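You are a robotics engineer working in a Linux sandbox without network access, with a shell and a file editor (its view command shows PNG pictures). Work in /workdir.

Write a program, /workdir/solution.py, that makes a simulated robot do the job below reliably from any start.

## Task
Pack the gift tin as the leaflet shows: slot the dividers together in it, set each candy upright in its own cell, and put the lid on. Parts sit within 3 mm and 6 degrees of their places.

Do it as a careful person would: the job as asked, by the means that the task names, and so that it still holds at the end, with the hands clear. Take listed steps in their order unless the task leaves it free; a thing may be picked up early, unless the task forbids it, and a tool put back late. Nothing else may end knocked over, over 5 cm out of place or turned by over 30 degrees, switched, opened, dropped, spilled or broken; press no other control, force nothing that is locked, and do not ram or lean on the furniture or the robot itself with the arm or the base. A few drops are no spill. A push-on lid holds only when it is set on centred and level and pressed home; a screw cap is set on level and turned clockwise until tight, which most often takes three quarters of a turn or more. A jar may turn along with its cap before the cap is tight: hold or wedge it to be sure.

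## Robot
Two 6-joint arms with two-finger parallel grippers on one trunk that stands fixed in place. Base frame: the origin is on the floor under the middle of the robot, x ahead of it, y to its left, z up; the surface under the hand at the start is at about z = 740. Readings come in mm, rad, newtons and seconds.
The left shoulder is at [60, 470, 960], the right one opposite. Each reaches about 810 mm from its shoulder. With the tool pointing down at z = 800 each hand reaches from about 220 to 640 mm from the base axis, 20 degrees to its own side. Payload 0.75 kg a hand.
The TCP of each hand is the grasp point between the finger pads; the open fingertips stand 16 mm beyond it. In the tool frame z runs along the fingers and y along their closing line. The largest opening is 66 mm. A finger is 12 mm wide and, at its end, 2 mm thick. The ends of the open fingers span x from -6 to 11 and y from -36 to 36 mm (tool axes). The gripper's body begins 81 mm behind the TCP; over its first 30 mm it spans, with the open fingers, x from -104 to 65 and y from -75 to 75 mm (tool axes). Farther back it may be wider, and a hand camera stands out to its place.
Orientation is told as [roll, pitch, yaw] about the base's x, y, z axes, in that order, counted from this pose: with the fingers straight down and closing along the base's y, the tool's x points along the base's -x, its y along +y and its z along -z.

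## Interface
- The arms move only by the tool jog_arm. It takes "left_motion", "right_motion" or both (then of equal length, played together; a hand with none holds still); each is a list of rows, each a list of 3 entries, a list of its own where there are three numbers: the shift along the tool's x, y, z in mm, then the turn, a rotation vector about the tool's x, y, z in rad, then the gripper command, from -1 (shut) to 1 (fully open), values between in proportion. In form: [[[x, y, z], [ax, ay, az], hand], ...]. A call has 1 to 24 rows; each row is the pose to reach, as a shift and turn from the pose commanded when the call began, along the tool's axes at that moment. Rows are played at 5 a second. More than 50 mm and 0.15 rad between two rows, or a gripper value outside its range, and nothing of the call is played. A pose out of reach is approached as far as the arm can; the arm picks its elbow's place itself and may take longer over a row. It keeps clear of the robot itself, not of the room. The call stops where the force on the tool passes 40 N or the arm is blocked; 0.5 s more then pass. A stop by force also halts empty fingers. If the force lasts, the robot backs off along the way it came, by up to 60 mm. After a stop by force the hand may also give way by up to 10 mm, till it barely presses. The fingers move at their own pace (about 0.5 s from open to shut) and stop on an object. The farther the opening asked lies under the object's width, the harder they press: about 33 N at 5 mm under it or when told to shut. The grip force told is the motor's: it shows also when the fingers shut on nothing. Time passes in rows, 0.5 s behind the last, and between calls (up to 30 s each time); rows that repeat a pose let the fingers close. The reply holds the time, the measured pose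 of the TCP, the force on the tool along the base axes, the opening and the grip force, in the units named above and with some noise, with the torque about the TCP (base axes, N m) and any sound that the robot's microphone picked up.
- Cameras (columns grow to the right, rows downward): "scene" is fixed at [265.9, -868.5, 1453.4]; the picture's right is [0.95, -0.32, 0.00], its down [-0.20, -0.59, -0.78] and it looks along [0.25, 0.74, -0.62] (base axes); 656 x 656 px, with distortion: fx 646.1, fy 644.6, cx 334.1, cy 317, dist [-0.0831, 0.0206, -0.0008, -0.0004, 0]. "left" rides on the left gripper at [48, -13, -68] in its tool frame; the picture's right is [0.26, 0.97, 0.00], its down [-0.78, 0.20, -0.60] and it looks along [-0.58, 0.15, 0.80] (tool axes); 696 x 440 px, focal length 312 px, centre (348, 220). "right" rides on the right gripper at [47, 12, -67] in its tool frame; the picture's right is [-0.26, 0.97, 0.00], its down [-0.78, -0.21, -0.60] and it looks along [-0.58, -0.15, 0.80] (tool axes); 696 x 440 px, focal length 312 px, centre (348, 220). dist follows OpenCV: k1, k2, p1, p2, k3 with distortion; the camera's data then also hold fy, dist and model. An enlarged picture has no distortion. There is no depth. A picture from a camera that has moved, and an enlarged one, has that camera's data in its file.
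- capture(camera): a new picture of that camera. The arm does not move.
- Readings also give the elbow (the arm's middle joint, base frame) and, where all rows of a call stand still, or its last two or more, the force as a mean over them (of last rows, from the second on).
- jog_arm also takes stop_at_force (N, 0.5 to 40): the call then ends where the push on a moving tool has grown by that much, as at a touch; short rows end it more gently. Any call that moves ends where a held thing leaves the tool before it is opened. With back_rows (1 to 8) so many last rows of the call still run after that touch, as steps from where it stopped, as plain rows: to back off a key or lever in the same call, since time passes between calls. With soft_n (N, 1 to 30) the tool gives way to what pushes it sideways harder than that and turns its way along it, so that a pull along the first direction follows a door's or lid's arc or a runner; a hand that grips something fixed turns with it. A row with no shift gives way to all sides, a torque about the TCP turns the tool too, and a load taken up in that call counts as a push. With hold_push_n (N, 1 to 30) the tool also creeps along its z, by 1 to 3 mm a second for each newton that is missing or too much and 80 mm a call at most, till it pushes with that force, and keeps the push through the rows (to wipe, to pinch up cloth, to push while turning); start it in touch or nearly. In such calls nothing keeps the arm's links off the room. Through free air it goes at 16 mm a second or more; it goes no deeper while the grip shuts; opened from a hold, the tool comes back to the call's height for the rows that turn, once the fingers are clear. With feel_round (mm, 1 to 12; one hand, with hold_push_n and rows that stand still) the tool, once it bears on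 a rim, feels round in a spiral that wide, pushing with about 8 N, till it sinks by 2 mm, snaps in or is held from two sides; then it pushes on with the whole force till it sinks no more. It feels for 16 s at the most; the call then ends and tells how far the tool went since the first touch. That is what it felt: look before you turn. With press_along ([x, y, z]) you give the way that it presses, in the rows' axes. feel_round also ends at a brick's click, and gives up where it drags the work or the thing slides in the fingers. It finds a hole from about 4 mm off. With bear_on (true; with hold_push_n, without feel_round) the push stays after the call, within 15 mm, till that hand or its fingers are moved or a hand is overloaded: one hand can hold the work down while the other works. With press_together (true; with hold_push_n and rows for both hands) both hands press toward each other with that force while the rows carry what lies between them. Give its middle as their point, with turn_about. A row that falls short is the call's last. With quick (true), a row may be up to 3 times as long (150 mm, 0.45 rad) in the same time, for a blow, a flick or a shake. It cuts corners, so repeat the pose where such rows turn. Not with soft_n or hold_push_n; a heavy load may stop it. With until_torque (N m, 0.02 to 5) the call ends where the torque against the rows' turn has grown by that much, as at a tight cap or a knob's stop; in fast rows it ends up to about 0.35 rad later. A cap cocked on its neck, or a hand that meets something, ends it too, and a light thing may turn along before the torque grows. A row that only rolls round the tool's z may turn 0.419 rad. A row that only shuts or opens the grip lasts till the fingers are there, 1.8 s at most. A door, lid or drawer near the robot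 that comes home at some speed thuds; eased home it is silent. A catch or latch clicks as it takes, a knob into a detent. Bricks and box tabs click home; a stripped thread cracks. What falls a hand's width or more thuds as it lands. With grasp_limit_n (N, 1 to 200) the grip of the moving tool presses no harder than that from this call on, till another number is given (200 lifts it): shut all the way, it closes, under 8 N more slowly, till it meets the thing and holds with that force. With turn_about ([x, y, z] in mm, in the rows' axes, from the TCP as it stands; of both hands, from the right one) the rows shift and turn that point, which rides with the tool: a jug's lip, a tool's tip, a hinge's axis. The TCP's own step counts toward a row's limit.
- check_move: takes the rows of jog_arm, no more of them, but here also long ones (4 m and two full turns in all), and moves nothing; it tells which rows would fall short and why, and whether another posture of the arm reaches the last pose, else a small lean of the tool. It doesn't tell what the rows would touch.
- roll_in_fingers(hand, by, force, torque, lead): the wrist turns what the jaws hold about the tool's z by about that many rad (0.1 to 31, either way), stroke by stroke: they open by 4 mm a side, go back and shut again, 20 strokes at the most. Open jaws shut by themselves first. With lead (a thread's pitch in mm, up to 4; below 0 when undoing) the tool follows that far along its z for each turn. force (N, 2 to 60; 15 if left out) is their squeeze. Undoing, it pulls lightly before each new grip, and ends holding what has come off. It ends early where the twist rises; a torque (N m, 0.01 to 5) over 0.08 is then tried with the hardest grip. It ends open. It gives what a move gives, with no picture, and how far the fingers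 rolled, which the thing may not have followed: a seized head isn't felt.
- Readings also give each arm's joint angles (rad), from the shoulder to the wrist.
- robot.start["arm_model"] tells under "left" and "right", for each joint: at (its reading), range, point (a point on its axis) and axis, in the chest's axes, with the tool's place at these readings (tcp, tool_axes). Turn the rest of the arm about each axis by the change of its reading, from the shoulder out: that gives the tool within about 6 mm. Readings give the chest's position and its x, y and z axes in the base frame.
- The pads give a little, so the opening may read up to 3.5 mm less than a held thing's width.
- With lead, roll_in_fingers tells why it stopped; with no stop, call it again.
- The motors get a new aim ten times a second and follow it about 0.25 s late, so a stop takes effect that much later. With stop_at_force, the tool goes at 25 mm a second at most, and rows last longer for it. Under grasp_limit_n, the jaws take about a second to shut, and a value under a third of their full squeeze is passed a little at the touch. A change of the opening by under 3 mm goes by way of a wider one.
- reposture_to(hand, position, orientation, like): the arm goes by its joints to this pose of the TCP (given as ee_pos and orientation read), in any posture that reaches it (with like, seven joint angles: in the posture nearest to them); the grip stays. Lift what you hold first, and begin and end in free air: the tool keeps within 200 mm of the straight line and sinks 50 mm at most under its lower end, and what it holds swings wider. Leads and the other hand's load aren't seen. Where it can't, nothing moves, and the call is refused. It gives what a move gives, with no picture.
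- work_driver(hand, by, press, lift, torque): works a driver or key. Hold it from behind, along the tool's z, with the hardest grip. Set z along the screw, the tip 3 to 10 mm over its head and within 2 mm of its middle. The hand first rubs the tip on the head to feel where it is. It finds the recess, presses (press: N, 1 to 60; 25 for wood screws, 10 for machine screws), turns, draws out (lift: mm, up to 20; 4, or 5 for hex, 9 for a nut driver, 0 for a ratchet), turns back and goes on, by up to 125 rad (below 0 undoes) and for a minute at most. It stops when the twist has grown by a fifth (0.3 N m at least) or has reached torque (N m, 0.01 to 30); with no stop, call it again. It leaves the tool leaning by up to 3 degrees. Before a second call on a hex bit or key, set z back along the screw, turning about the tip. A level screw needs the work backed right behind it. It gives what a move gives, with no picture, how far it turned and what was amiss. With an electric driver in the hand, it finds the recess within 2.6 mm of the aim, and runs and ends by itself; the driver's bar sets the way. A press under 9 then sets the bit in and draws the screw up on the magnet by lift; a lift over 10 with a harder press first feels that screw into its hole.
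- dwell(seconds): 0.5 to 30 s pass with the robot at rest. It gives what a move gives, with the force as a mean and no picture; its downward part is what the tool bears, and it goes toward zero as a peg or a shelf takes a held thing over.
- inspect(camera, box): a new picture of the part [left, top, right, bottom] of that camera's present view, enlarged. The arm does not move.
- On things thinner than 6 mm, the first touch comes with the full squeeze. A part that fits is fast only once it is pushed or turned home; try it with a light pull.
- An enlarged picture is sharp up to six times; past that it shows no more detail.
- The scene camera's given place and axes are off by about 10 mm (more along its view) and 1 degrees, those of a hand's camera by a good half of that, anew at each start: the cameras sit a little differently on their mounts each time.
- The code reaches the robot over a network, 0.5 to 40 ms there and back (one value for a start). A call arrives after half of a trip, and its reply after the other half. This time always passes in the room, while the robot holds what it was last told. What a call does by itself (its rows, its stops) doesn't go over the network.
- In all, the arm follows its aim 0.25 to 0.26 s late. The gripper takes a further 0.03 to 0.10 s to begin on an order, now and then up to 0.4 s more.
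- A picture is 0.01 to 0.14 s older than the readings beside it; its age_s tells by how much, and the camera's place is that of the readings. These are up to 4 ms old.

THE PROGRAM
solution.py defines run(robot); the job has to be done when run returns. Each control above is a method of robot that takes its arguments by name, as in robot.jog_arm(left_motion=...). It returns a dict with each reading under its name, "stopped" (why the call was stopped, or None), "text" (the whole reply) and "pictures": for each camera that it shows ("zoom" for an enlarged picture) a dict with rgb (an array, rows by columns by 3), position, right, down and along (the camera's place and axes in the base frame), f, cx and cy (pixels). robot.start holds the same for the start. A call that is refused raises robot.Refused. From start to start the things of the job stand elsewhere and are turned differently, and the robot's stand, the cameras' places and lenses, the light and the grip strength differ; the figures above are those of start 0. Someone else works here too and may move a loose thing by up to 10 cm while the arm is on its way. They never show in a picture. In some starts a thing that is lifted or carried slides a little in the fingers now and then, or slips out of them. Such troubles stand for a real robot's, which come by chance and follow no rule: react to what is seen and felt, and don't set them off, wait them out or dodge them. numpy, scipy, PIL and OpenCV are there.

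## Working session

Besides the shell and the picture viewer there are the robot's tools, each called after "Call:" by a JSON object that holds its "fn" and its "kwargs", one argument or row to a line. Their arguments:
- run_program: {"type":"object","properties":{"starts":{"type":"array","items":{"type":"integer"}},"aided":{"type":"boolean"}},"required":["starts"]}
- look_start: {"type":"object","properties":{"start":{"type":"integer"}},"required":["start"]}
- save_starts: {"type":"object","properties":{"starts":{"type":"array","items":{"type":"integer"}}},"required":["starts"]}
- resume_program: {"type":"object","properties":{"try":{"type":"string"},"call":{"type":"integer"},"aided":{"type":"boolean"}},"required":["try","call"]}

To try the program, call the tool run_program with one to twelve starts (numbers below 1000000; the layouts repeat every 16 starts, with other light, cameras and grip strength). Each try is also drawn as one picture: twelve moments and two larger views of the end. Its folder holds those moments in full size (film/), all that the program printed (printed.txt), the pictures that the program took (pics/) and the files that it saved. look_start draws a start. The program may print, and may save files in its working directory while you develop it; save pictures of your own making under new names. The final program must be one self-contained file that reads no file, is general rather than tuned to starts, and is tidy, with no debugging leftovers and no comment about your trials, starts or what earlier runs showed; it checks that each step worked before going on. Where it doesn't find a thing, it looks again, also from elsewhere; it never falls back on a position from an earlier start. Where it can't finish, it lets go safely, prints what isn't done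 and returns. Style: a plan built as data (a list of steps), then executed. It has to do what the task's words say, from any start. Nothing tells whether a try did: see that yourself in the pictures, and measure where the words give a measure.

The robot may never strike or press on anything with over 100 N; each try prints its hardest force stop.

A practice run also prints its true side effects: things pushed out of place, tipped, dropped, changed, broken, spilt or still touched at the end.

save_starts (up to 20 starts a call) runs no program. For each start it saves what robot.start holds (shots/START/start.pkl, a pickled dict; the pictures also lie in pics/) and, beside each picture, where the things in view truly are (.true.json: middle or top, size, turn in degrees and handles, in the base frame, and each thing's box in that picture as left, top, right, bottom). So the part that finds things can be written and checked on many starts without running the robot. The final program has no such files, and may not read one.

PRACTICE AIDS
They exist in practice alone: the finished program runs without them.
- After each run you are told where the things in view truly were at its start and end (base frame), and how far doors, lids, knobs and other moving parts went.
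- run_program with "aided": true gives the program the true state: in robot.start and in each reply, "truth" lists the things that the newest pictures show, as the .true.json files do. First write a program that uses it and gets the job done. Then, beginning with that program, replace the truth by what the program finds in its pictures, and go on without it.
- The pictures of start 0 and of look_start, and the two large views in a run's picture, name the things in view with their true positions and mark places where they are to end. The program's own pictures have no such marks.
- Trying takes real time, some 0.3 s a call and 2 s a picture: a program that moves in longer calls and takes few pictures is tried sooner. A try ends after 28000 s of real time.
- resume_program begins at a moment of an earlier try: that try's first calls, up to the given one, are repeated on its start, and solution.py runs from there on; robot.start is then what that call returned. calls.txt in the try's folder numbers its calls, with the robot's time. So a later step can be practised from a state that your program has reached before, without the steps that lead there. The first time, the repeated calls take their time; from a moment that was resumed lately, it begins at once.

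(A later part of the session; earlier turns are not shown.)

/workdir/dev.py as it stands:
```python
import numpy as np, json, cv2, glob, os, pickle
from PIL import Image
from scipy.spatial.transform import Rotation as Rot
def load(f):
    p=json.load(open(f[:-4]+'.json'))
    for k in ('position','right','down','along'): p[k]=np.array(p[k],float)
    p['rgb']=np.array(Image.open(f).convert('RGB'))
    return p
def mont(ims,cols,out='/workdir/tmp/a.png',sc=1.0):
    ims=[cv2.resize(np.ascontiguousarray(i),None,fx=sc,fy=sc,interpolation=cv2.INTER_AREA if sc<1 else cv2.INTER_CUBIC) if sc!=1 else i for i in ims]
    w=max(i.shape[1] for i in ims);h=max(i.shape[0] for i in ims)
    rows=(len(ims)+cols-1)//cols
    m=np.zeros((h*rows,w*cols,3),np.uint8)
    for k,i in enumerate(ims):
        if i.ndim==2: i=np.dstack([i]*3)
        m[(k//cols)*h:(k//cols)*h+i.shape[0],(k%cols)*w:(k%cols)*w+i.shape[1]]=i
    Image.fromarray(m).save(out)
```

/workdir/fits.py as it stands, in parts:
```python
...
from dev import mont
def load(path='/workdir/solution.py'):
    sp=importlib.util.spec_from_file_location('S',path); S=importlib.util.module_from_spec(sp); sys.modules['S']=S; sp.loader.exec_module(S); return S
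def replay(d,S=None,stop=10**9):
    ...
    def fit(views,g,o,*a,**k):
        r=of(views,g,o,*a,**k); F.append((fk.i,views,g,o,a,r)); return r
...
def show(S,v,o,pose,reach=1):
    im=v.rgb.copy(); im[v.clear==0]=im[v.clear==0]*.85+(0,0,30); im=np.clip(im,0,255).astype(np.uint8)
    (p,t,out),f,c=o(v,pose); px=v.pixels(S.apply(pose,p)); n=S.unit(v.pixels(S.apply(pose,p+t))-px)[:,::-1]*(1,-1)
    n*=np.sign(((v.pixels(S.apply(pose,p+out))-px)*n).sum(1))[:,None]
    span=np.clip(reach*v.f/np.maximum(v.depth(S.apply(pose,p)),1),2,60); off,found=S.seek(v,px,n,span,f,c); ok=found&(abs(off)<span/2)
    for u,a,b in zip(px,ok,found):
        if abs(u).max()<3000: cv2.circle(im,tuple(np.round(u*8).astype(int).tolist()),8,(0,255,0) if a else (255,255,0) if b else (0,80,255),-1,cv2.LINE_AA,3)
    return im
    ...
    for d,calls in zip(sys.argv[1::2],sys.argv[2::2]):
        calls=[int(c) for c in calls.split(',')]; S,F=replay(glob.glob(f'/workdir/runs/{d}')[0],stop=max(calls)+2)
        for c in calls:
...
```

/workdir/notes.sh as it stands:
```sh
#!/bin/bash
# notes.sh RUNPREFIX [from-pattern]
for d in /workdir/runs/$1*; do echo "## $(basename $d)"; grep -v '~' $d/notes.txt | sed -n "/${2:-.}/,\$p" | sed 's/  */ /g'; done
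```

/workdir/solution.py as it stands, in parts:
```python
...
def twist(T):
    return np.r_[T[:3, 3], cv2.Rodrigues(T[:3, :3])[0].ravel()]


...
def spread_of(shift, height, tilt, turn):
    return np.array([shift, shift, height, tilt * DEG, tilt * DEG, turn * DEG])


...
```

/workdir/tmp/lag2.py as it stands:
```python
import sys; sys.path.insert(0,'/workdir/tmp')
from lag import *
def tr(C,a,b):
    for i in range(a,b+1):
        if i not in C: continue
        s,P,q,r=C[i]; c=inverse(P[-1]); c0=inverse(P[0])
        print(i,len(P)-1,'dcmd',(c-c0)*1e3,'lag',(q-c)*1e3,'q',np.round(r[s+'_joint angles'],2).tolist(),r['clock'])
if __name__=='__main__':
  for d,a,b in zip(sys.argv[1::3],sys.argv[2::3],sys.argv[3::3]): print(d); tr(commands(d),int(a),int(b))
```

```bash
cd /workdir; ./notes.sh 026 '== pack' | cut -c1-150 | grep -v 'kind\|rim ends\|inside ends\|home ends' | head -230
```

```text
## 026_start2
[131] == pack long divider 0 0.5
[131] transfer left long divider [383.27 90.33] -> [356.04 -2.69] lean -5 [-1.04 0.92 1.07 0.08 1.09 1.97]
[136] fit long divider 88 1.0 [-0.1 1.17 -0.75 -0. 0. -0.47]
[145] gripped long divider 0.8 [-0.07 0.63 -0.53 0.07 0.09 -0.03] [ 0.02 -0.2 0.11]
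[149] fit tin 106 0.96 [-1.21 0.59 -0.21 0.03 -0.03 -0.09]
[166] gate ends -1.7 -1.8 along 0.1 z 25.5 F -0.6
[173] touch ends 0.6 0.7 along 0.0 z 2.5 F 7.7
[176] fit tin 43 0.88 [ 0. -0.53 -0.47 0.01 -0.02 0.01]
[176] seen ends 0.3 0.5 along -0.1 z 2.6 F 11.3
[176] put long divider [-0.06 0.42 -0.35 0.16 -0.02 -0.07] 11.3
[179] fit tin 75 0.79 [-0.33 -0.15 -0.23 0.04 -0.04 -0.21]
[179] fit long divider 63 0.94 [-1.96 -0.38 0.01 0. -0. 0.03]
[179] TRUE long[0 1](0.6 -0.5 z13 y0 t0)
[179] sits long divider [-2.02 0.04 0.01 0.01 -0.02 -0.04]
[179] == pack long divider 0 -0.5
[179] transfer left long divider [374.91 169.89] -> [361.78 -55.83] lean -20 [-1.16 1.09 0.77 0.35 1.18 1.77]
[183] fit long divider 80 0.91 [-1.6 1.68 -0.17 -0. 0. -0.43]
[193] gripped long divider 0.8 [-1.11 0.41 1.17 -0.25 -0.18 -0.03] [-0.01 -0.2 0.1 ]
[197] fit tin 87 0.7 [ 0.6 -0.19 -0.29 -0.04 -0.01 0.02]
[215] gate ends -1.1 -1.4 along 0.3 z 24.9 F -0.9
[218] touch ends 1.6 1.4 along 0.0 z 18.2 F 5.0
[219] wiggled ends 1.6 0.4 along -0.4 z 14.4 F 2.9
[224] touch ends 1.9 1.2 along -1.0 z 10.2 F 9.0
[225] wiggled ends 2.0 1.0 along -1.2 z 10.3 F 5.6
[226] touch ends 2.0 1.0 along -1.2 z 10.3 F 7.9
[227] wiggled ends 2.5 0.5 along -1.2 z 10.2 F 9.0
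[228] touch ends 2.4 0.8 along -1.3 z 10.2 F 9.1
[229] wiggled ends 2.4 0.8 along -1.4 z 10.2 F 8.2
[230] touch ends 2.4 0.8 along -1.4 z 10.2 F 10.0
[230] TROUBLE the divider does not go in
[233] fit tin 87 0.68 [-1.25 0.26 -0.25 -0.03 -0.01 0.1 ]
[253] gate ends -1.9 -2.0 along -0.3 z 22.3 F 2.3
[253] TROUBLE the divider is off its slots
[256] fit tin 51 0.41 [-0.18 1.6 0.09 0.01 -0.03 0.34]
[256] TROUBLE the tin is not where it was
[268] fit tin 101 0.81 [-0.31 -0.78 -0.36 -0.01 -0.03 -0.06]
[292] gate ends 0.8 0.1 along -0.5 z 24.7 F 1.5
[296] touch ends 0.5 0.3 along 0.7 z 11.4 F 4.3
[297] wiggled ends 1.3 0.8 along 1.0 z 10.8 F 4.2
[299] touch ends 1.8 1.5 along 0.8 z 10.4 F 7.2
[300] wiggled ends 2.7 1.5 along 0.1 z 10.3 F 9.1
[301] touch ends 2.5 1.7 along 0.0 z 10.2 F 10.2
[302] wiggled ends 2.2 1.9 along -0.3 z 10.3 F 6.9
[303] touch ends 2.1 1.9 along -0.3 z 10.2 F 6.7
[304] wiggled ends 3.1 2.1 along -0.6 z 10.3 F 11.2
[305] touch ends 3.0 2.5 along -0.6 z 10.3 F 13.2
[305] TROUBLE the divider does not go in
[308] fit tin 82 0.67 [-1.51 -1.61 -0.3 0. 0.02 -0.26]
[328] gate ends -0.6 -0.7 along -0.1 z 24.0 F 1.2
[332] touch ends 2.6 1.4 along 0.8 z 11.1 F 4.8
[333] wiggled ends 3.8 1.6 along 0.5 z 10.3 F 3.3
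[334] touch ends 3.7 1.5 along 0.5 z 10.1 F 4.3
[335] wiggled ends 2.6 2.5 along 0.3 z 8.9 F 4.4
[336] touch ends 2.6 2.5 along 0.3 z 8.9 F 4.7
[337] wiggled ends 1.8 2.0 along 0.2 z 6.1 F 4.1
[340] touch ends 1.1 2.3 along 0.5 z 2.9 F 4.2
[342] fit tin 22 0.61 [ 0. 0.31 -0.08 0. -0. -0.04]
[342] seen ends 1.6 2.8 along 0.6 z 2.1 F 10.8
[342] TROUBLE the divider went past its slots
[345] fit tin 54 0.44 [ 0.19 -0.47 0.01 0. 0.01 -0.28]
[345] TROUBLE the tin is not where it was
[355] TROUBLE! the long divider cannot be set down
[397] transfer left long divider [367.73 251.67] -> [355.22 -55.58] lean -20 [-1.17 1.07 0.83 0.35 1.15 1.77]
[401] fit long divider 2 0.02 [10.87 9.56 -0. -0. 0. -5.2 ]
[401] TROUBLE! the long divider is not where it was
[445] transfer left long divider [367.73 251.67] -> [355.24 -55.88] lean -20 [-1.17 1.07 0.82 0.35 1.15 1.77]
[449] fit long divider 0 0.0 [ 6.74 10.18 0. -0. 0. 1.49]
[449] TROUBLE! the long divider is not where it was
[449] TRUE long[0 1](0.7 -0.6 z13 y0 t0)
## 026_start7
[181] == pack long divider 0 0.5
[181] transfer left long divider [373.5 291.99] -> [349.69 76.16] lean 0 [-0.97 0.74 1.45 0.09 0.93 -0.98]
[186] fit long divider 82 0.93 [5.41 1.11 0.03 0. 0. 1.49]
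[196] gripped long divider 0.7 [ 0.83 1.07 1.72 -0.26 -0.1 -0.13] [-0.19 -0.45 0.1 ]
[199] fit tin 98 0.98 [ 0.41 0.54 -0.4 0.01 0.01 0.08]
[216] gate ends 1.2 1.0 along -0.3 z 25.4 F -0.3
[223] touch ends -0.3 -0.7 along 0.3 z 2.2 F 6.7
[225] fit tin 64 0.96 [-0.17 0.26 -0.68 0.03 0.05 0.16]
[225] seen ends -0.9 -0.9 along 0.7 z 2.5 F 11.7
[225] put long divider [ 0.7 -0.87 -0.55 0.2 -0.34 -0.01] 11.7
[228] fit tin 88 0.97 [ 0.73 -0.26 -0.3 0.02 -0.01 0.06]
[228] fit long divider 29 0.91 [-8. 0.1 0. -0. 0. -0.08]
[228] TRUE long[0 1](0.0 -0.7 z13 y0 t0)
[228] sits long divider [-7.3 -0.76 -0.01 -0.03 -0.05 -0.09]
[228] transfer left long divider [343.23 75.84] -> [350.52 76.71] lean 0 [-0.97 0.74 1.45 0.09 0.93 -0.99]
[230] fit long divider 82 0.93 [ 1.97 -0.13 -0. 0. -0. -0.09]
[240] gripped long divider 0.7 [ 0.57 0.3 -0.5 0.03 -0.28 -0.07] [0. 0.1 0.2]
[243] fit tin 100 0.98 [-1.84 1.03 -0.43 0.01 -0.03 0.13]
[262] gate ends 2.8 2.0 along -0.3 z 23.7 F 2.5
[262] TROUBLE the divider is off its slots
[265] fit tin 63 0.64 [ 0. 1.29 -0.44 0.01 -0. 0.2 ]
[283] gate ends 1.1 0.4 along -0.7 z 25.7 F -0.8
[286] touch ends 1.5 0.0 along 0.2 z 10.5 F 6.7
[287] wiggled ends 1.6 -0.3 along 0.4 z 10.5 F 4.3
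[288] touch ends 1.5 -0.4 along 0.4 z 10.5 F 6.2
[289] wiggled ends 1.1 -0.9 along 0.6 z 10.7 F 7.0
[290] touch ends 0.9 -0.9 along 0.7 z 10.7 F 8.6
[291] wiggled ends 0.3 -1.2 along 0.7 z 10.5 F 7.5
[292] touch ends -0.1 -1.5 along 0.9 z 10.1 F 7.0
[293] wiggled ends 0.6 -1.8 along 1.7 z 6.5 F 3.7
[297] touch ends 0.4 -2.1 along 1.6 z 2.9 F 8.7
[299] fit tin 53 0.77 [ 0.01 -0.27 -0.87 0.01 0. 0.23]
[299] seen ends 0.3 -1.6 along 1.8 z 3.2 F 13.1
[299] put long divider [ 1.83 -0.65 0.17 -0.36 -0.6 0.59] 13.1
[302] fit tin 84 0.9 [-0. -0.03 -0.4 0.03 0.01 0.19]
[302] fit long divider 29 0.97 [ 7. -0.05 0. -0. -0. -0.38]
[302] TRUE long[0 1](0.9 -0.7 z13 y0 t0)
[302] sits long divider [ 8.83 -0.63 0. -0.01 -0.01 0.21]
[302] transfer left long divider [357.15 78.33] -> [348.3 78.7] lean 0 [-0.97 0.73 1.46 0.09 0.92 -1. ]
[304] fit long divider 84 0.95 [-3.51 0.08 -0.01 -0. 0. 0.09]
[314] gripped long divider 0.7 [-0.06 1.07 1.95 -0.36 0.39 -0.12] [-0.14 -0.37 0.12]
[317] fit tin 64 0.64 [ 0. 0.79 -0.57 0.01 -0. 0.3 ]
[329] gate ends -0.8 0.8 along 0.7 z 39.3 F 3.5
[332] touch ends -0.4 0.6 along 0.8 z 35.0 F 4.2
[333] wiggled ends 2.0 -0.6 along 0.6 z 32.1 F 3.4
[339] touch ends 1.3 -0.8 along 0.6 z 25.6 F 4.7
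[340] wiggled ends 1.2 -1.3 along 0.7 z 25.6 F 6.9
[341] touch ends 1.0 -1.5 along 0.7 z 25.6 F 9.6
[342] wiggled ends 0.6 -2.2 along 0.8 z 25.3 F 9.5
[343] touch ends 0.4 -2.4 along 1.0 z 25.2 F 11.5
[344] wiggled ends -0.0 -2.2 along 1.4 z 25.4 F 11.8
[345] touch ends -0.3 -2.1 along 1.4 z 25.5 F 9.7
[345] TROUBLE the divider does not go in
[348] fit tin 64 0.64 [-0. -0.28 -0.35 -0.01 0.01 0.29]
[366] gate ends 0.6 -0.6 along 0.2 z 25.8 F 3.1
[367] touch ends 0.1 -1.1 along 0.4 z 25.3 F 9.4
[368] wiggled ends 0.3 -1.3 along 0.5 z 25.4 F 6.6
[369] touch ends 0.3 -1.3 along 0.6 z 25.4 F 7.2
[370] wiggled ends 0.1 -1.5 along 0.7 z 25.3 F 7.2
[371] touch ends -0.1 -1.6 along 0.8 z 25.3 F 8.5
[372] wiggled ends -0.1 -2.2 along 1.0 z 25.2 F 11.9
[373] touch ends -0.4 -2.5 along 1.2 z 25.0 F 16.7
[374] wiggled ends -0.8 -2.5 along 1.6 z 25.0 F 12.3
[375] touch ends -1.1 -2.7 along 2.0 z 24.8 F 11.7
[375] TROUBLE the divider does not go in
[378] fit tin 64 0.64 [-0. -0.35 -0.44 -0.02 -0.02 0.12]
[397] gate ends 1.1 -0.9 along 0.1 z 25.8 F 3.3
[398] touch ends 0.9 -0.8 along 0.1 z 25.4 F 6.6
[399] wiggled ends 0.4 -2.0 along 0.5 z 25.3 F 5.3
[400] touch ends 0.3 -2.1 along 0.6 z 25.3 F 7.6
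[401] wiggled ends -0.4 -2.6 along 1.1 z 25.5 F 9.3
[402] touch ends -0.7 -2.9 along 1.3 z 25.5 F 10.8
[403] wiggled ends -1.0 -3.4 along 1.8 z 25.3 F 9.5
[404] touch ends -1.3 -3.3 along 1.9 z 25.3 F 9.3
[405] wiggled ends -1.7 -3.8 along 2.4 z 25.1 F 12.6
[406] touch ends -1.8 -3.9 along 2.6 z 24.9 F 13.0
[406] TROUBLE the divider does not go in
[409] fit tin 65 0.64 [-0. -0.55 -0.46 -0.02 -0.02 0.12]
[427] gate ends 1.6 0.3 along 0.4 z 26.0 F 3.1
[428] touch ends 0.9 -0.8 along 0.3 z 25.5 F 6.0
[429] wiggled ends 0.7 -1.8 along 0.6 z 25.4 F 10.4
[430] touch ends 0.7 -1.5 along 0.7 z 25.5 F 6.3
[431] wiggled ends 0.3 -2.2 along 0.9 z 25.1 F 8.0
[432] touch ends 0.0 -2.1 along 1.0 z 25.1 F 8.2
[433] wiggled ends -0.4 -2.8 along 1.6 z 25.2 F 12.5
[434] touch ends -0.6 -3.0 along 1.9 z 25.1 F 14.3
[435] wiggled ends -1.2 -3.6 along 2.1 z 25.2 F 9.8
[436] touch ends -1.3 -3.7 along 2.2 z 25.1 F 11.4
[436] TROUBLE the divider does not go in
[439] fit tin 63 0.63 [-0. -0.11 -0.45 -0.01 -0.04 -0.03]
[458] gate ends 0.9 -0.8 along -0.3 z 25.5 F 1.8
[459] touch ends 0.6 -1.5 along -0.2 z 25.3 F 5.8
[460] wiggled ends 0.7 -1.8 along -0.0 z 25.4 F 2.4
[461] touch ends 0.7 -1.8 along 0.1 z 25.4 F 5.1
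[462] wiggled ends 0.2 -2.1 along 0.3 z 25.4 F 8.0
[463] touch ends 0.1 -2.0 along 0.3 z 25.3 F 8.5
[464] wiggled ends 0.3 -2.4 along 0.6 z 25.2 F 10.0
[465] touch ends -0.2 -2.4 along 0.9 z 25.2 F 10.7
[466] wiggled ends -0.8 -2.7 along 1.3 z 25.3 F 9.8
[467] touch ends -1.0 -2.7 along 1.4 z 25.3 F 9.5
[467] TROUBLE the divider does not go in
[470] fit tin 66 0.64 [-0. -0.31 -0.41 -0.01 -0.03 -0.01]
[488] gate ends 0.5 -0.9 along 0.2 z 25.7 F 2.7
[490] touch ends -0.4 -2.2 along 0.4 z 25.2 F 7.6
[491] wiggled ends 0.2 -2.8 along 0.5 z 25.3 F 4.8
[492] touch ends -0.2 -2.6 along 0.5 z 25.2 F 6.2
[493] wiggled ends -0.3 -2.8 along 0.8 z 25.2 F 7.4
[494] touch ends -0.5 -2.9 along 1.3 z 25.1 F 12.8
[495] wiggled ends -1.2 -3.0 along 1.8 z 25.0 F 9.8
[496] touch ends -1.2 -3.0 along 1.9 z 25.0 F 9.7
[497] wiggled ends -1.8 -3.9 along 2.2 z 24.8 F 11.8
[498] touch ends -2.2 -4.0 along 2.4 z 24.8 F 13.2
[498] TROUBLE the divider does not go in
[499] TROUBLE! the long divider cannot be set down
[544] transfer left long divider [431.5 440.01] -> [353.55 76.88] lean 0 [-0.96 0.74 1.44 0.09 0.93 2.14]
[548] fit long divider 5 0.06 [-9.5 6.04 -0. 0. 0. 4.22]
[548] TROUBLE! the long divider is not where it was
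[593] transfer left long divider [431.5 440.01] -> [353.68 76.67] lean 0 [-0.96 0.74 1.44 0.09 0.93 2.14]
[597] fit long divider 3 0.03 [ 5.51 7.21 -0. 0. 0. 3.88]
[597] TROUBLE! the long divider is not where it was
[597] TRUE
```

```bash
cd /workdir && awk -F'[][]' '$2>=198 && $2<=224' runs/026_start2/notes.txt | sed 's/  */ /g' | cut -c1-110; python tmp/lag2.py 026_start2 200 224 | cut -c1-118; python fits.py 026_start2 197,256 026_start7 265,317
```

```text
[199] ~aim [ 1.41 0.24 -1.05 0.08 0.17 -0.05] 
[199] ~glide [ 0.92 1.11 -14.05 0.08 0.17 -0.05] 1.5
[200] ~glide [ 1.4 0.73 -8.94 0.09 0.12 0.01] 2.2
[201] ~glide [ 1.58 0.43 -4.12 0.09 0.01 0.13] 1.4
[202] ~glide [ 1.28 0.23 -1.62 -0.01 -0. 0.21] 2.2
[203] ~glide [-0.02 -1.26 3.47 -0.33 -0.15 0.21] -0.6
[203] rim ends -1.7 -1.0 along -0.1 z 44.5 F -2.8
[204] ~glide [ 0.28 -1.76 -5.03 -4.26 -0.9 10.93] 1.5
[205] ~glide [ 0.18 -1.56 -4.92 -4.15 -0.9 11.03] 0.2
[206] ~glide [-0.12 -1.26 -3.51 -4.15 -0.9 11.08] 1.0
[207] ~glide [ 0.28 -1.16 -2.01 -4.15 -0.9 11.09] 0.7
[208] ~glide [-0.33 -0.26 -1.59 -3.88 -0.79 11.07] -0.1
[209] ~glide [-0.44 -0.16 -0.28 -3.77 -0.68 11.05] 1.2
[210] inside ends -1.2 -1.1 along -0.0 z 36.7 F 0.0
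[210] ~glide [ 0.05 -1.15 -11.69 -0.06 -0.17 0.04] 2.2
[211] ~glide [-0.15 -0.46 -9.29 -0. -0.16 -0.06] 2.5
[212] ~glide [ 0.25 -1.56 -5.11 -0.37 -0.31 -0.13] 1.5
[213] ~glide [ 0.05 -0.96 -4.59 -0.15 -0.29 -0.05] 2.2
[214] ~glide [ 0.15 -1.76 -1.2 -0.41 -0.43 -0.03] 1.8
[215] ~glide [ 0.24 -1.06 0.12 -0.25 -0.41 -0.09] 1.3
[215] gate ends -1.1 -1.4 along 0.3 z 24.9 F -0.9
[215] ~glide [ 0.24 -1.06 -24.88 -0.25 -0.41 -0.09] 1.3
[216] ~glide [ 0.13 -0.36 -20.36 -0.04 -0.39 -0.06] 2.2
[217] ~glide [ 0.12 0.34 -18.66 0.04 -0.09 -0.14] 5.7
[218] ~touch [ -0.18 1.34 -18.23 0.31 -0.06 -0.04] 7.2
[218] touch ends 1.6 1.4 along 0.0 z 18.2 F 5.0
[219] wiggled ends 1.6 0.4 along -0.4 z 14.4 F 2.9
[219] ~glide [ -0.57 0.93 -14.36 -0.01 -0.09 -0.39] 5.1
[220] ~glide [ -0.59 0.94 -13.05 0.08 0.04 -0.29] 4.6
[221] ~glide [ -0.7 0.94 -12.54 0.18 0.17 -0.3 ] 4.9
[222] ~glide [ -0.7 1.24 -12.44 0.18 0.17 -0.3 ] 5.7
[223] ~glide [ -0.8 1.14 -10.53 0.28 0.18 -0.32] 4.6
[224] ~touch [ -1.02 1.25 -10.13 0.31 0.47 -0.24] 11.2
[224] touch ends 1.9 1.2 along -1.0 z 10.2 F 9.0
026_start2
200 2 dcmd [  1.3   3.6  11.8   1.4 -15.   -4. ] lag [-2.6  0.4 10.7  3.6 -1.  -4.2] q [1.16, 1.02, 0.0, 0.75, -0.34, 
201 2 dcmd [ 1.6  3.5  5.2  0.7 -8.7 -1.4] lag [-3.6  0.4 14.5  1.8 -4.4 -4. ] q [1.16, 1.02, 0.0, 0.76, -0.34, 1.26, 
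202 2 dcmd [ 1.7  2.8  1.3  0.3 -4.4  0.2] lag [-4.8  2.  13.1  2.3 -2.9 -3.4] q [1.16, 1.03, 0.0, 0.76, -0.34, 1.25, 
203 2 dcmd [ 1.3  2.9  1.   0.3 -4.1 -0.1] lag [-3.   7.2 12.9  1.9 -2.6 -1.3] q [1.16, 1.03, 0.0, 0.76, -0.34, 1.25, 
204 3 dcmd [ -0.    0.   -0.   -0.    0.  209.4] lag [-2.4  9.3 13.1 -0.7 -1.9 -9.4] q [1.16, 1.04, 0.0, 0.75, -0.34, 
205 2 dcmd [-0.6  3.5 -0.2  0.4 -3.  -1.8] lag [-1.3  4.7 15.5 -2.  -2.4 -6.5] q [1.16, 1.04, 0.0, 0.75, -0.34, 1.25, 
206 2 dcmd [-0.6  2.7 -0.3  0.3 -2.1 -1.4] lag [-0.4  5.9 12.8 -2.3 -1.6 -4.1] q [1.16, 1.04, 0.0, 0.75, -0.34, 1.25, 
207 2 dcmd [-0.7  2.8 -0.4  0.3 -2.  -1.5] lag [-0.4  4.8 15.1 -2.2 -2.6 -4.4] q [1.16, 1.04, 0.0, 0.75, -0.34, 1.25, 
208 2 dcmd [-0.3  3.4 -0.   0.4 -3.1 -1.5] lag [ 0.5  2.7 13.9 -2.8 -4.6 -4.4] q [1.16, 1.04, 0.0, 0.75, -0.34, 1.24, 
209 2 dcmd [-0.4  2.1  0.9  0.4 -2.7 -1.5] lag [ 0.7  0.5 18.1 -1.5 -8.9 -6.3] q [1.16, 1.04, 0.0, 0.76, -0.34, 1.24, 
210 3 dcmd [   0.     0.    -0.    -0.     0.  -213.2] lag [  0.2   0.2  24.3   0.4 -10.8  -0.2] q [1.16, 1.04, 0.0, 0
211 2 dcmd [-0.5  8.  -0.   1.  -7.4 -3.3] lag [ 0.5 -0.6 18.  -0.5 -4.6  0.8] q [1.16, 1.05, 0.0, 0.76, -0.34, 1.23, 
212 2 dcmd [-0.4  2.7 -0.2  0.3 -2.2 -1.2] lag [ 0.9  4.  17.7 -0.6 -1.8  0.8] q [1.16, 1.06, 0.0, 0.76, -0.34, 1.23, 
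213 2 dcmd [-0.6  3.6 -0.2  0.5 -3.  -1.7] lag [ 1.8  0.4 19.7 -1.8 -4.4  2.5] q [1.16, 1.06, 0.0, 0.76, -0.34, 1.23, 
214 2 dcmd [-0.4  2.7 -0.2  0.3 -2.2 -1.3] lag [ 2.8  3.7 19.2 -2.6 -2.7  4.7] q [1.16, 1.06, 0.0, 0.76, -0.34, 1.23, 
215 2 dcmd [-0.7  3.6 -0.3  0.5 -2.8 -1.9] lag [ 3.2  3.  18.2 -3.4 -3.5  4. ] q [1.16, 1.07, 0.0, 0.76, -0.34, 1.22, 
216 2 dcmd [-0.3 10.2  0.1  1.3 -9.6 -4. ] lag [ 3.5 -0.3 19.8 -4.5 -5.6  4.3] q [1.16, 1.07, 0.0, 0.76, -0.34, 1.21, 
217 2 dcmd [ 0.  10.2  0.2  1.3 -9.7 -3.7] lag [ 1.6 -6.7 19.  -0.3 -0.6  1.5] q [1.16, 1.08, 0.0, 0.76, -0.34, 1.21, 
218 2 dcmd [ 0.3  2.3  0.6  0.3 -2.8 -0.8] lag [ 1.7 -7.8 17.5 -1.7 -3.1  2.9] q [1.16, 1.08, 0.0, 0.76, -0.34, 1.2, -
219 6 dcmd [ 0.  0. -0. -0.  0.  0.] lag [ 1.8  5.6  4.  -0.1  4.2 -1.3] q [1.16, 1.09, 0.0, 0.75, -0.35, 1.2, -1.77] 
220 2 dcmd [-0.1  0.2  4.7  0.6 -4.6 -1.8] lag [ 1.5  4.3  6.3  1.7  0.6 -1.6] q [1.16, 1.09, 0.0, 0.75, -0.35, 1.2, -
221 2 dcmd [-0.1  0.3  4.6  0.7 -4.6 -1.9] lag [ 1.3  2.8  6.4  3.3 -0.  -2.9] q [1.16, 1.09, 0.0, 0.75, -0.35, 1.2, -
222 2 dcmd [-0.1  0.3  4.6  0.7 -4.6 -1.8] lag [ 1.1  4.3 -1.4  2.4  6.  -0.7] q [1.16, 1.09, 0.0, 0.75, -0.35, 1.2, -
223 2 dcmd [-0.1  0.3  4.5  0.7 -4.5 -1.8] lag [ 1.6  5.  -1.4  2.1  3.5 -1.3] q [1.16, 1.09, 0.0, 0.76, -0.35, 1.19, 
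224 2 dcmd [-0.1  0.4  4.5  0.7 -4.5 -1.8] lag [ 0.5  3.7 -1.5  7.   2.8 -2.8] q [1.16, 1.09, 0.0, 0.76, -0.35, 1.18, 
197 87 0.7
256 51 0.41
265 63 0.64
317 64 0.64
```

View /workdir/tmp/a.png

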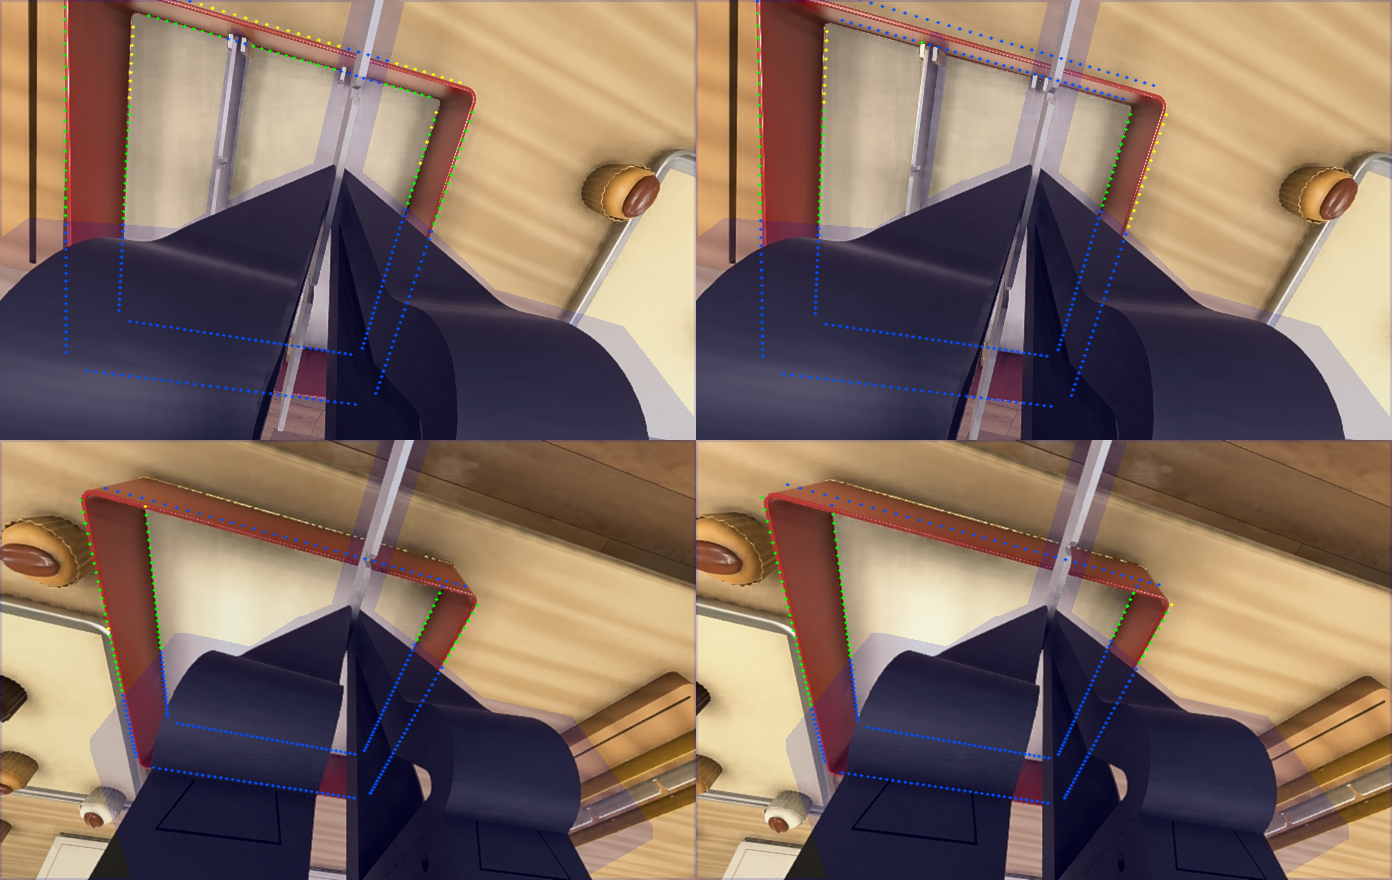

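```bash
cd /workdir && python - <<'E'
import pickle,glob
print([ ('dist' in pickle.load(open(f,'rb'))['pictures']['left'],round(pickle.load(open(f,'rb'))['pictures']['left']['f'])) for f in sorted(glob.glob('shots/*/start.pkl'))])
E
cat > tmp/f1.py <<'E'
import sys; sys.path.insert(0,'/workdir')
from fits import *
np.set_printoptions(precision=2,suppress=True,linewidth=170)
ims=[]
for d,calls in (('026_start2',(149,176,179,197,233,256,268,308,342)),('026_start7',(199,225,228,243,265,299))):
    S,F=replay('/workdir/runs/'+d,load('/workdir/runs/'+d+'/solution.py'),stop=max(calls)+2)
    for c in calls:
        i,views,g,o,a,r=[f for f in F if f[0]==c and f[3] is S.tin_outline][-1]
        print(d,c,'old',r.matched,round(r.share,2),S.twist(S.inv(g)@r.pose)*(1,1,1,57,57,57))
        for sp,re in ((S.spread_of(4,2,.8,1.5),(6,4,3,2,1.5)),(S.spread_of(8,3,1.5,3),(16,10,6,4,2,1.5))):
            n=S.fit(views,g,o,sp,re); C=np.linalg.inv(n.information+np.diag(1/sp**2))
            print('      new',n.matched,round(n.share,2),S.twist(S.inv(g)@n.pose)*(1,1,1,57,57,57),'sd',np.sqrt(np.diag(C))*(1,1,1,57,57,57))
        if c in(197,342,256,176): ims.append(show(S,views[0],o,n.pose,1.5))
mont(ims,2)
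E
python tmp/f1.py
```

```text
[(False, 312), (False, 312), (False, 312), (False, 312), (False, 312), (False, 312), (False, 312), (False, 312), (False, 312), (False, 312), (False, 312), (False, 312), (False, 312), (False, 312), (False, 312), (False, 312)]
026_start2 149 old 106 0.96 [-1.21  0.59 -0.21  0.03 -0.03 -0.09]
      new 107 0.97 [-1.17  0.59 -0.27  0.08 -0.11 -0.11] sd [0.52 0.34 0.65 0.61 0.55 0.28]
      new 107 0.97 [-1.13  0.59 -0.3   0.11 -0.16 -0.12] sd [0.62 0.38 0.83 0.81 0.69 0.29]
026_start2 176 old 43 0.88 [ 0.   -0.53 -0.47  0.01 -0.02  0.01]
      new 42 0.86 [-0.   -0.55 -0.52  0.02 -0.13  0.05] sd [4.   0.72 0.54 0.76 0.64 0.78]
      new 42 0.86 [-0.   -0.54 -0.53  0.   -0.26  0.04] sd [8.   1.26 0.87 1.39 0.86 0.84]
026_start2 179 old 75 0.79 [-0.33 -0.15 -0.23  0.04 -0.04 -0.21]
      new 77 0.79 [ 1.19 -0.22 -0.26  0.05 -0.15 -0.35] sd [1.33 0.33 0.52 0.63 0.56 0.54]
      new 79 0.81 [ 1.28 -0.24 -0.2   0.13 -0.2  -0.35] sd [1.6  0.39 0.68 0.89 0.72 0.63]
026_start2 197 old 87 0.7 [ 0.6  -0.19 -0.29 -0.04 -0.01  0.02]
      new 98 0.78 [ 0.59 -0.15 -0.57 -0.15 -0.24  0.01] sd [0.3  0.42 0.68 0.66 0.61 0.31]
      new 110 0.88 [ 0.51 -0.05 -1.17 -0.09 -0.91 -0.05] sd [0.29 0.44 0.64 0.89 0.54 0.29]
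026_start2 233 old 87 0.68 [-1.25  0.26 -0.25 -0.03 -0.01  0.1 ]
      new 89 0.7 [-1.35  0.39 -0.44 -0.14 -0.21  0.01] sd [0.31 0.43 0.67 0.65 0.6  0.32]
      new 111 0.88 [-1.51  0.51 -1.11 -0.06 -0.9  -0.06] sd [0.31 0.45 0.66 0.9  0.53 0.29]
026_start2 256 old 51 0.41 [-0.18  1.6   0.09  0.01 -0.03  0.34]
      new 91 0.74 [-2.5   2.11 -0.78 -0.05 -0.26  0.44] sd [0.31 0.44 0.68 0.65 0.6  0.32]
      new 110 0.89 [-2.65  2.21 -1.39  0.06 -0.95  0.4 ] sd [0.3  0.44 0.65 0.88 0.53 0.29]
026_start2 268 old 101 0.81 [-0.31 -0.78 -0.36 -0.01 -0.03 -0.06]
      new 96 0.76 [-0.75 -0.71 -0.63  0.02 -0.26 -0.09] sd [0.45 0.45 0.65 0.63 0.57 0.36]
      new 113 0.9 [-0.15 -0.44 -1.23  0.09 -0.9  -0.34] sd [0.29 0.42 0.6  0.83 0.53 0.28]
026_start2 308 old 82 0.67 [-1.51 -1.61 -0.3   0.    0.02 -0.26]
      new 99 0.8 [-2.21 -1.18 -0.67 -0.1  -0.19 -0.82] sd [0.31 0.41 0.63 0.65 0.59 0.32]
      new 110 0.88 [-2.32 -1.09 -1.17 -0.04 -0.8  -0.89] sd [0.29 0.46 0.65 0.91 0.55 0.3 ]
026_start2 342 old 22 0.61 [ 0.    0.31 -0.08  0.   -0.   -0.04]
      new 25 0.69 [ 0.    0.57 -0.21  0.01 -0.05 -0.3 ] sd [4.   1.34 1.6  0.79 0.76 1.18]
      new 29 0.78 [ 0.    0.6  -0.78 -0.01 -0.11 -1.06] sd [8.   1.81 1.93 1.47 1.36 1.41]
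026_start7 199 old 98 0.98 [ 0.41  0.54 -0.4   0.01  0.01  0.08]
      new 98 0.99 [ 0.41  0.45 -0.58  0.07  0.07  0.08] sd [0.61 0.45 0.66 0.6  0.56 0.34]
      new 98 0.99 [ 0.38  0.37 -0.7   0.1   0.13  0.07] sd [0.73 0.5  0.81 0.78 0.72 0.38]
026_start7 225 old 64 0.96 [-0.17  0.26 -0.68  0.03  0.05  0.16]
      new 65 0.97 [-0.06  0.22 -0.72  0.03  0.13  0.13] sd [2.4  0.76 0.39 0.73 0.45 0.51]
      new 65 0.98 [ 0.07  0.21 -0.73  0.03  0.17  0.12] sd [3.51 1.32 0.47 1.33 0.55 0.59]
026_start7 228 old 88 0.97 [ 0.73 -0.26 -0.3   0.02 -0.01  0.06]
      new 86 0.93 [ 1.06 -0.31 -0.35  0.06  0.03  0.05] sd [1.29 0.45 0.39 0.67 0.51 0.45]
      new 86 0.93 [ 1.17 -0.37 -0.39  0.12  0.1   0.02] sd [1.5  0.62 0.42 0.98 0.64 0.49]
026_start7 243 old 100 0.98 [-1.84  1.03 -0.43  0.01 -0.03  0.13]
      new 100 0.98 [-1.89  0.97 -0.63  0.03  0.03  0.16] sd [0.6  0.45 0.7  0.6  0.56 0.32]
      new 100 0.98 [-2.01  0.93 -0.81 -0.    0.17  0.14] sd [0.72 0.49 0.84 0.79 0.71 0.37]
026_start7 265 old 63 0.64 [ 0.    1.29 -0.44  0.01 -0.    0.2 ]
      new 93 0.98 [ 3.49  1.32 -0.65 -0.01  0.22  0.21] sd [0.67 0.47 0.71 0.63 0.59 0.35]
      new 94 0.99 [ 3.44  1.24 -0.85  0.01  0.32  0.2 ] sd [0.84 0.52 0.88 0.84 0.79 0.41]
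026_start7 299 old 53 0.77 [ 0.01 -0.27 -0.87  0.01  0.    0.23]
      new 64 0.91 [ 0.04 -0.27 -0.96  0.02  0.22  0.69] sd [3.98 0.79 0.39 0.78 0.45 0.52]
      new 68 0.97 [ 3.52 -0.05 -0.97 -0.17  0.22  0.77] sd [3.53 1.31 0.49 1.36 0.51 0.57]
```

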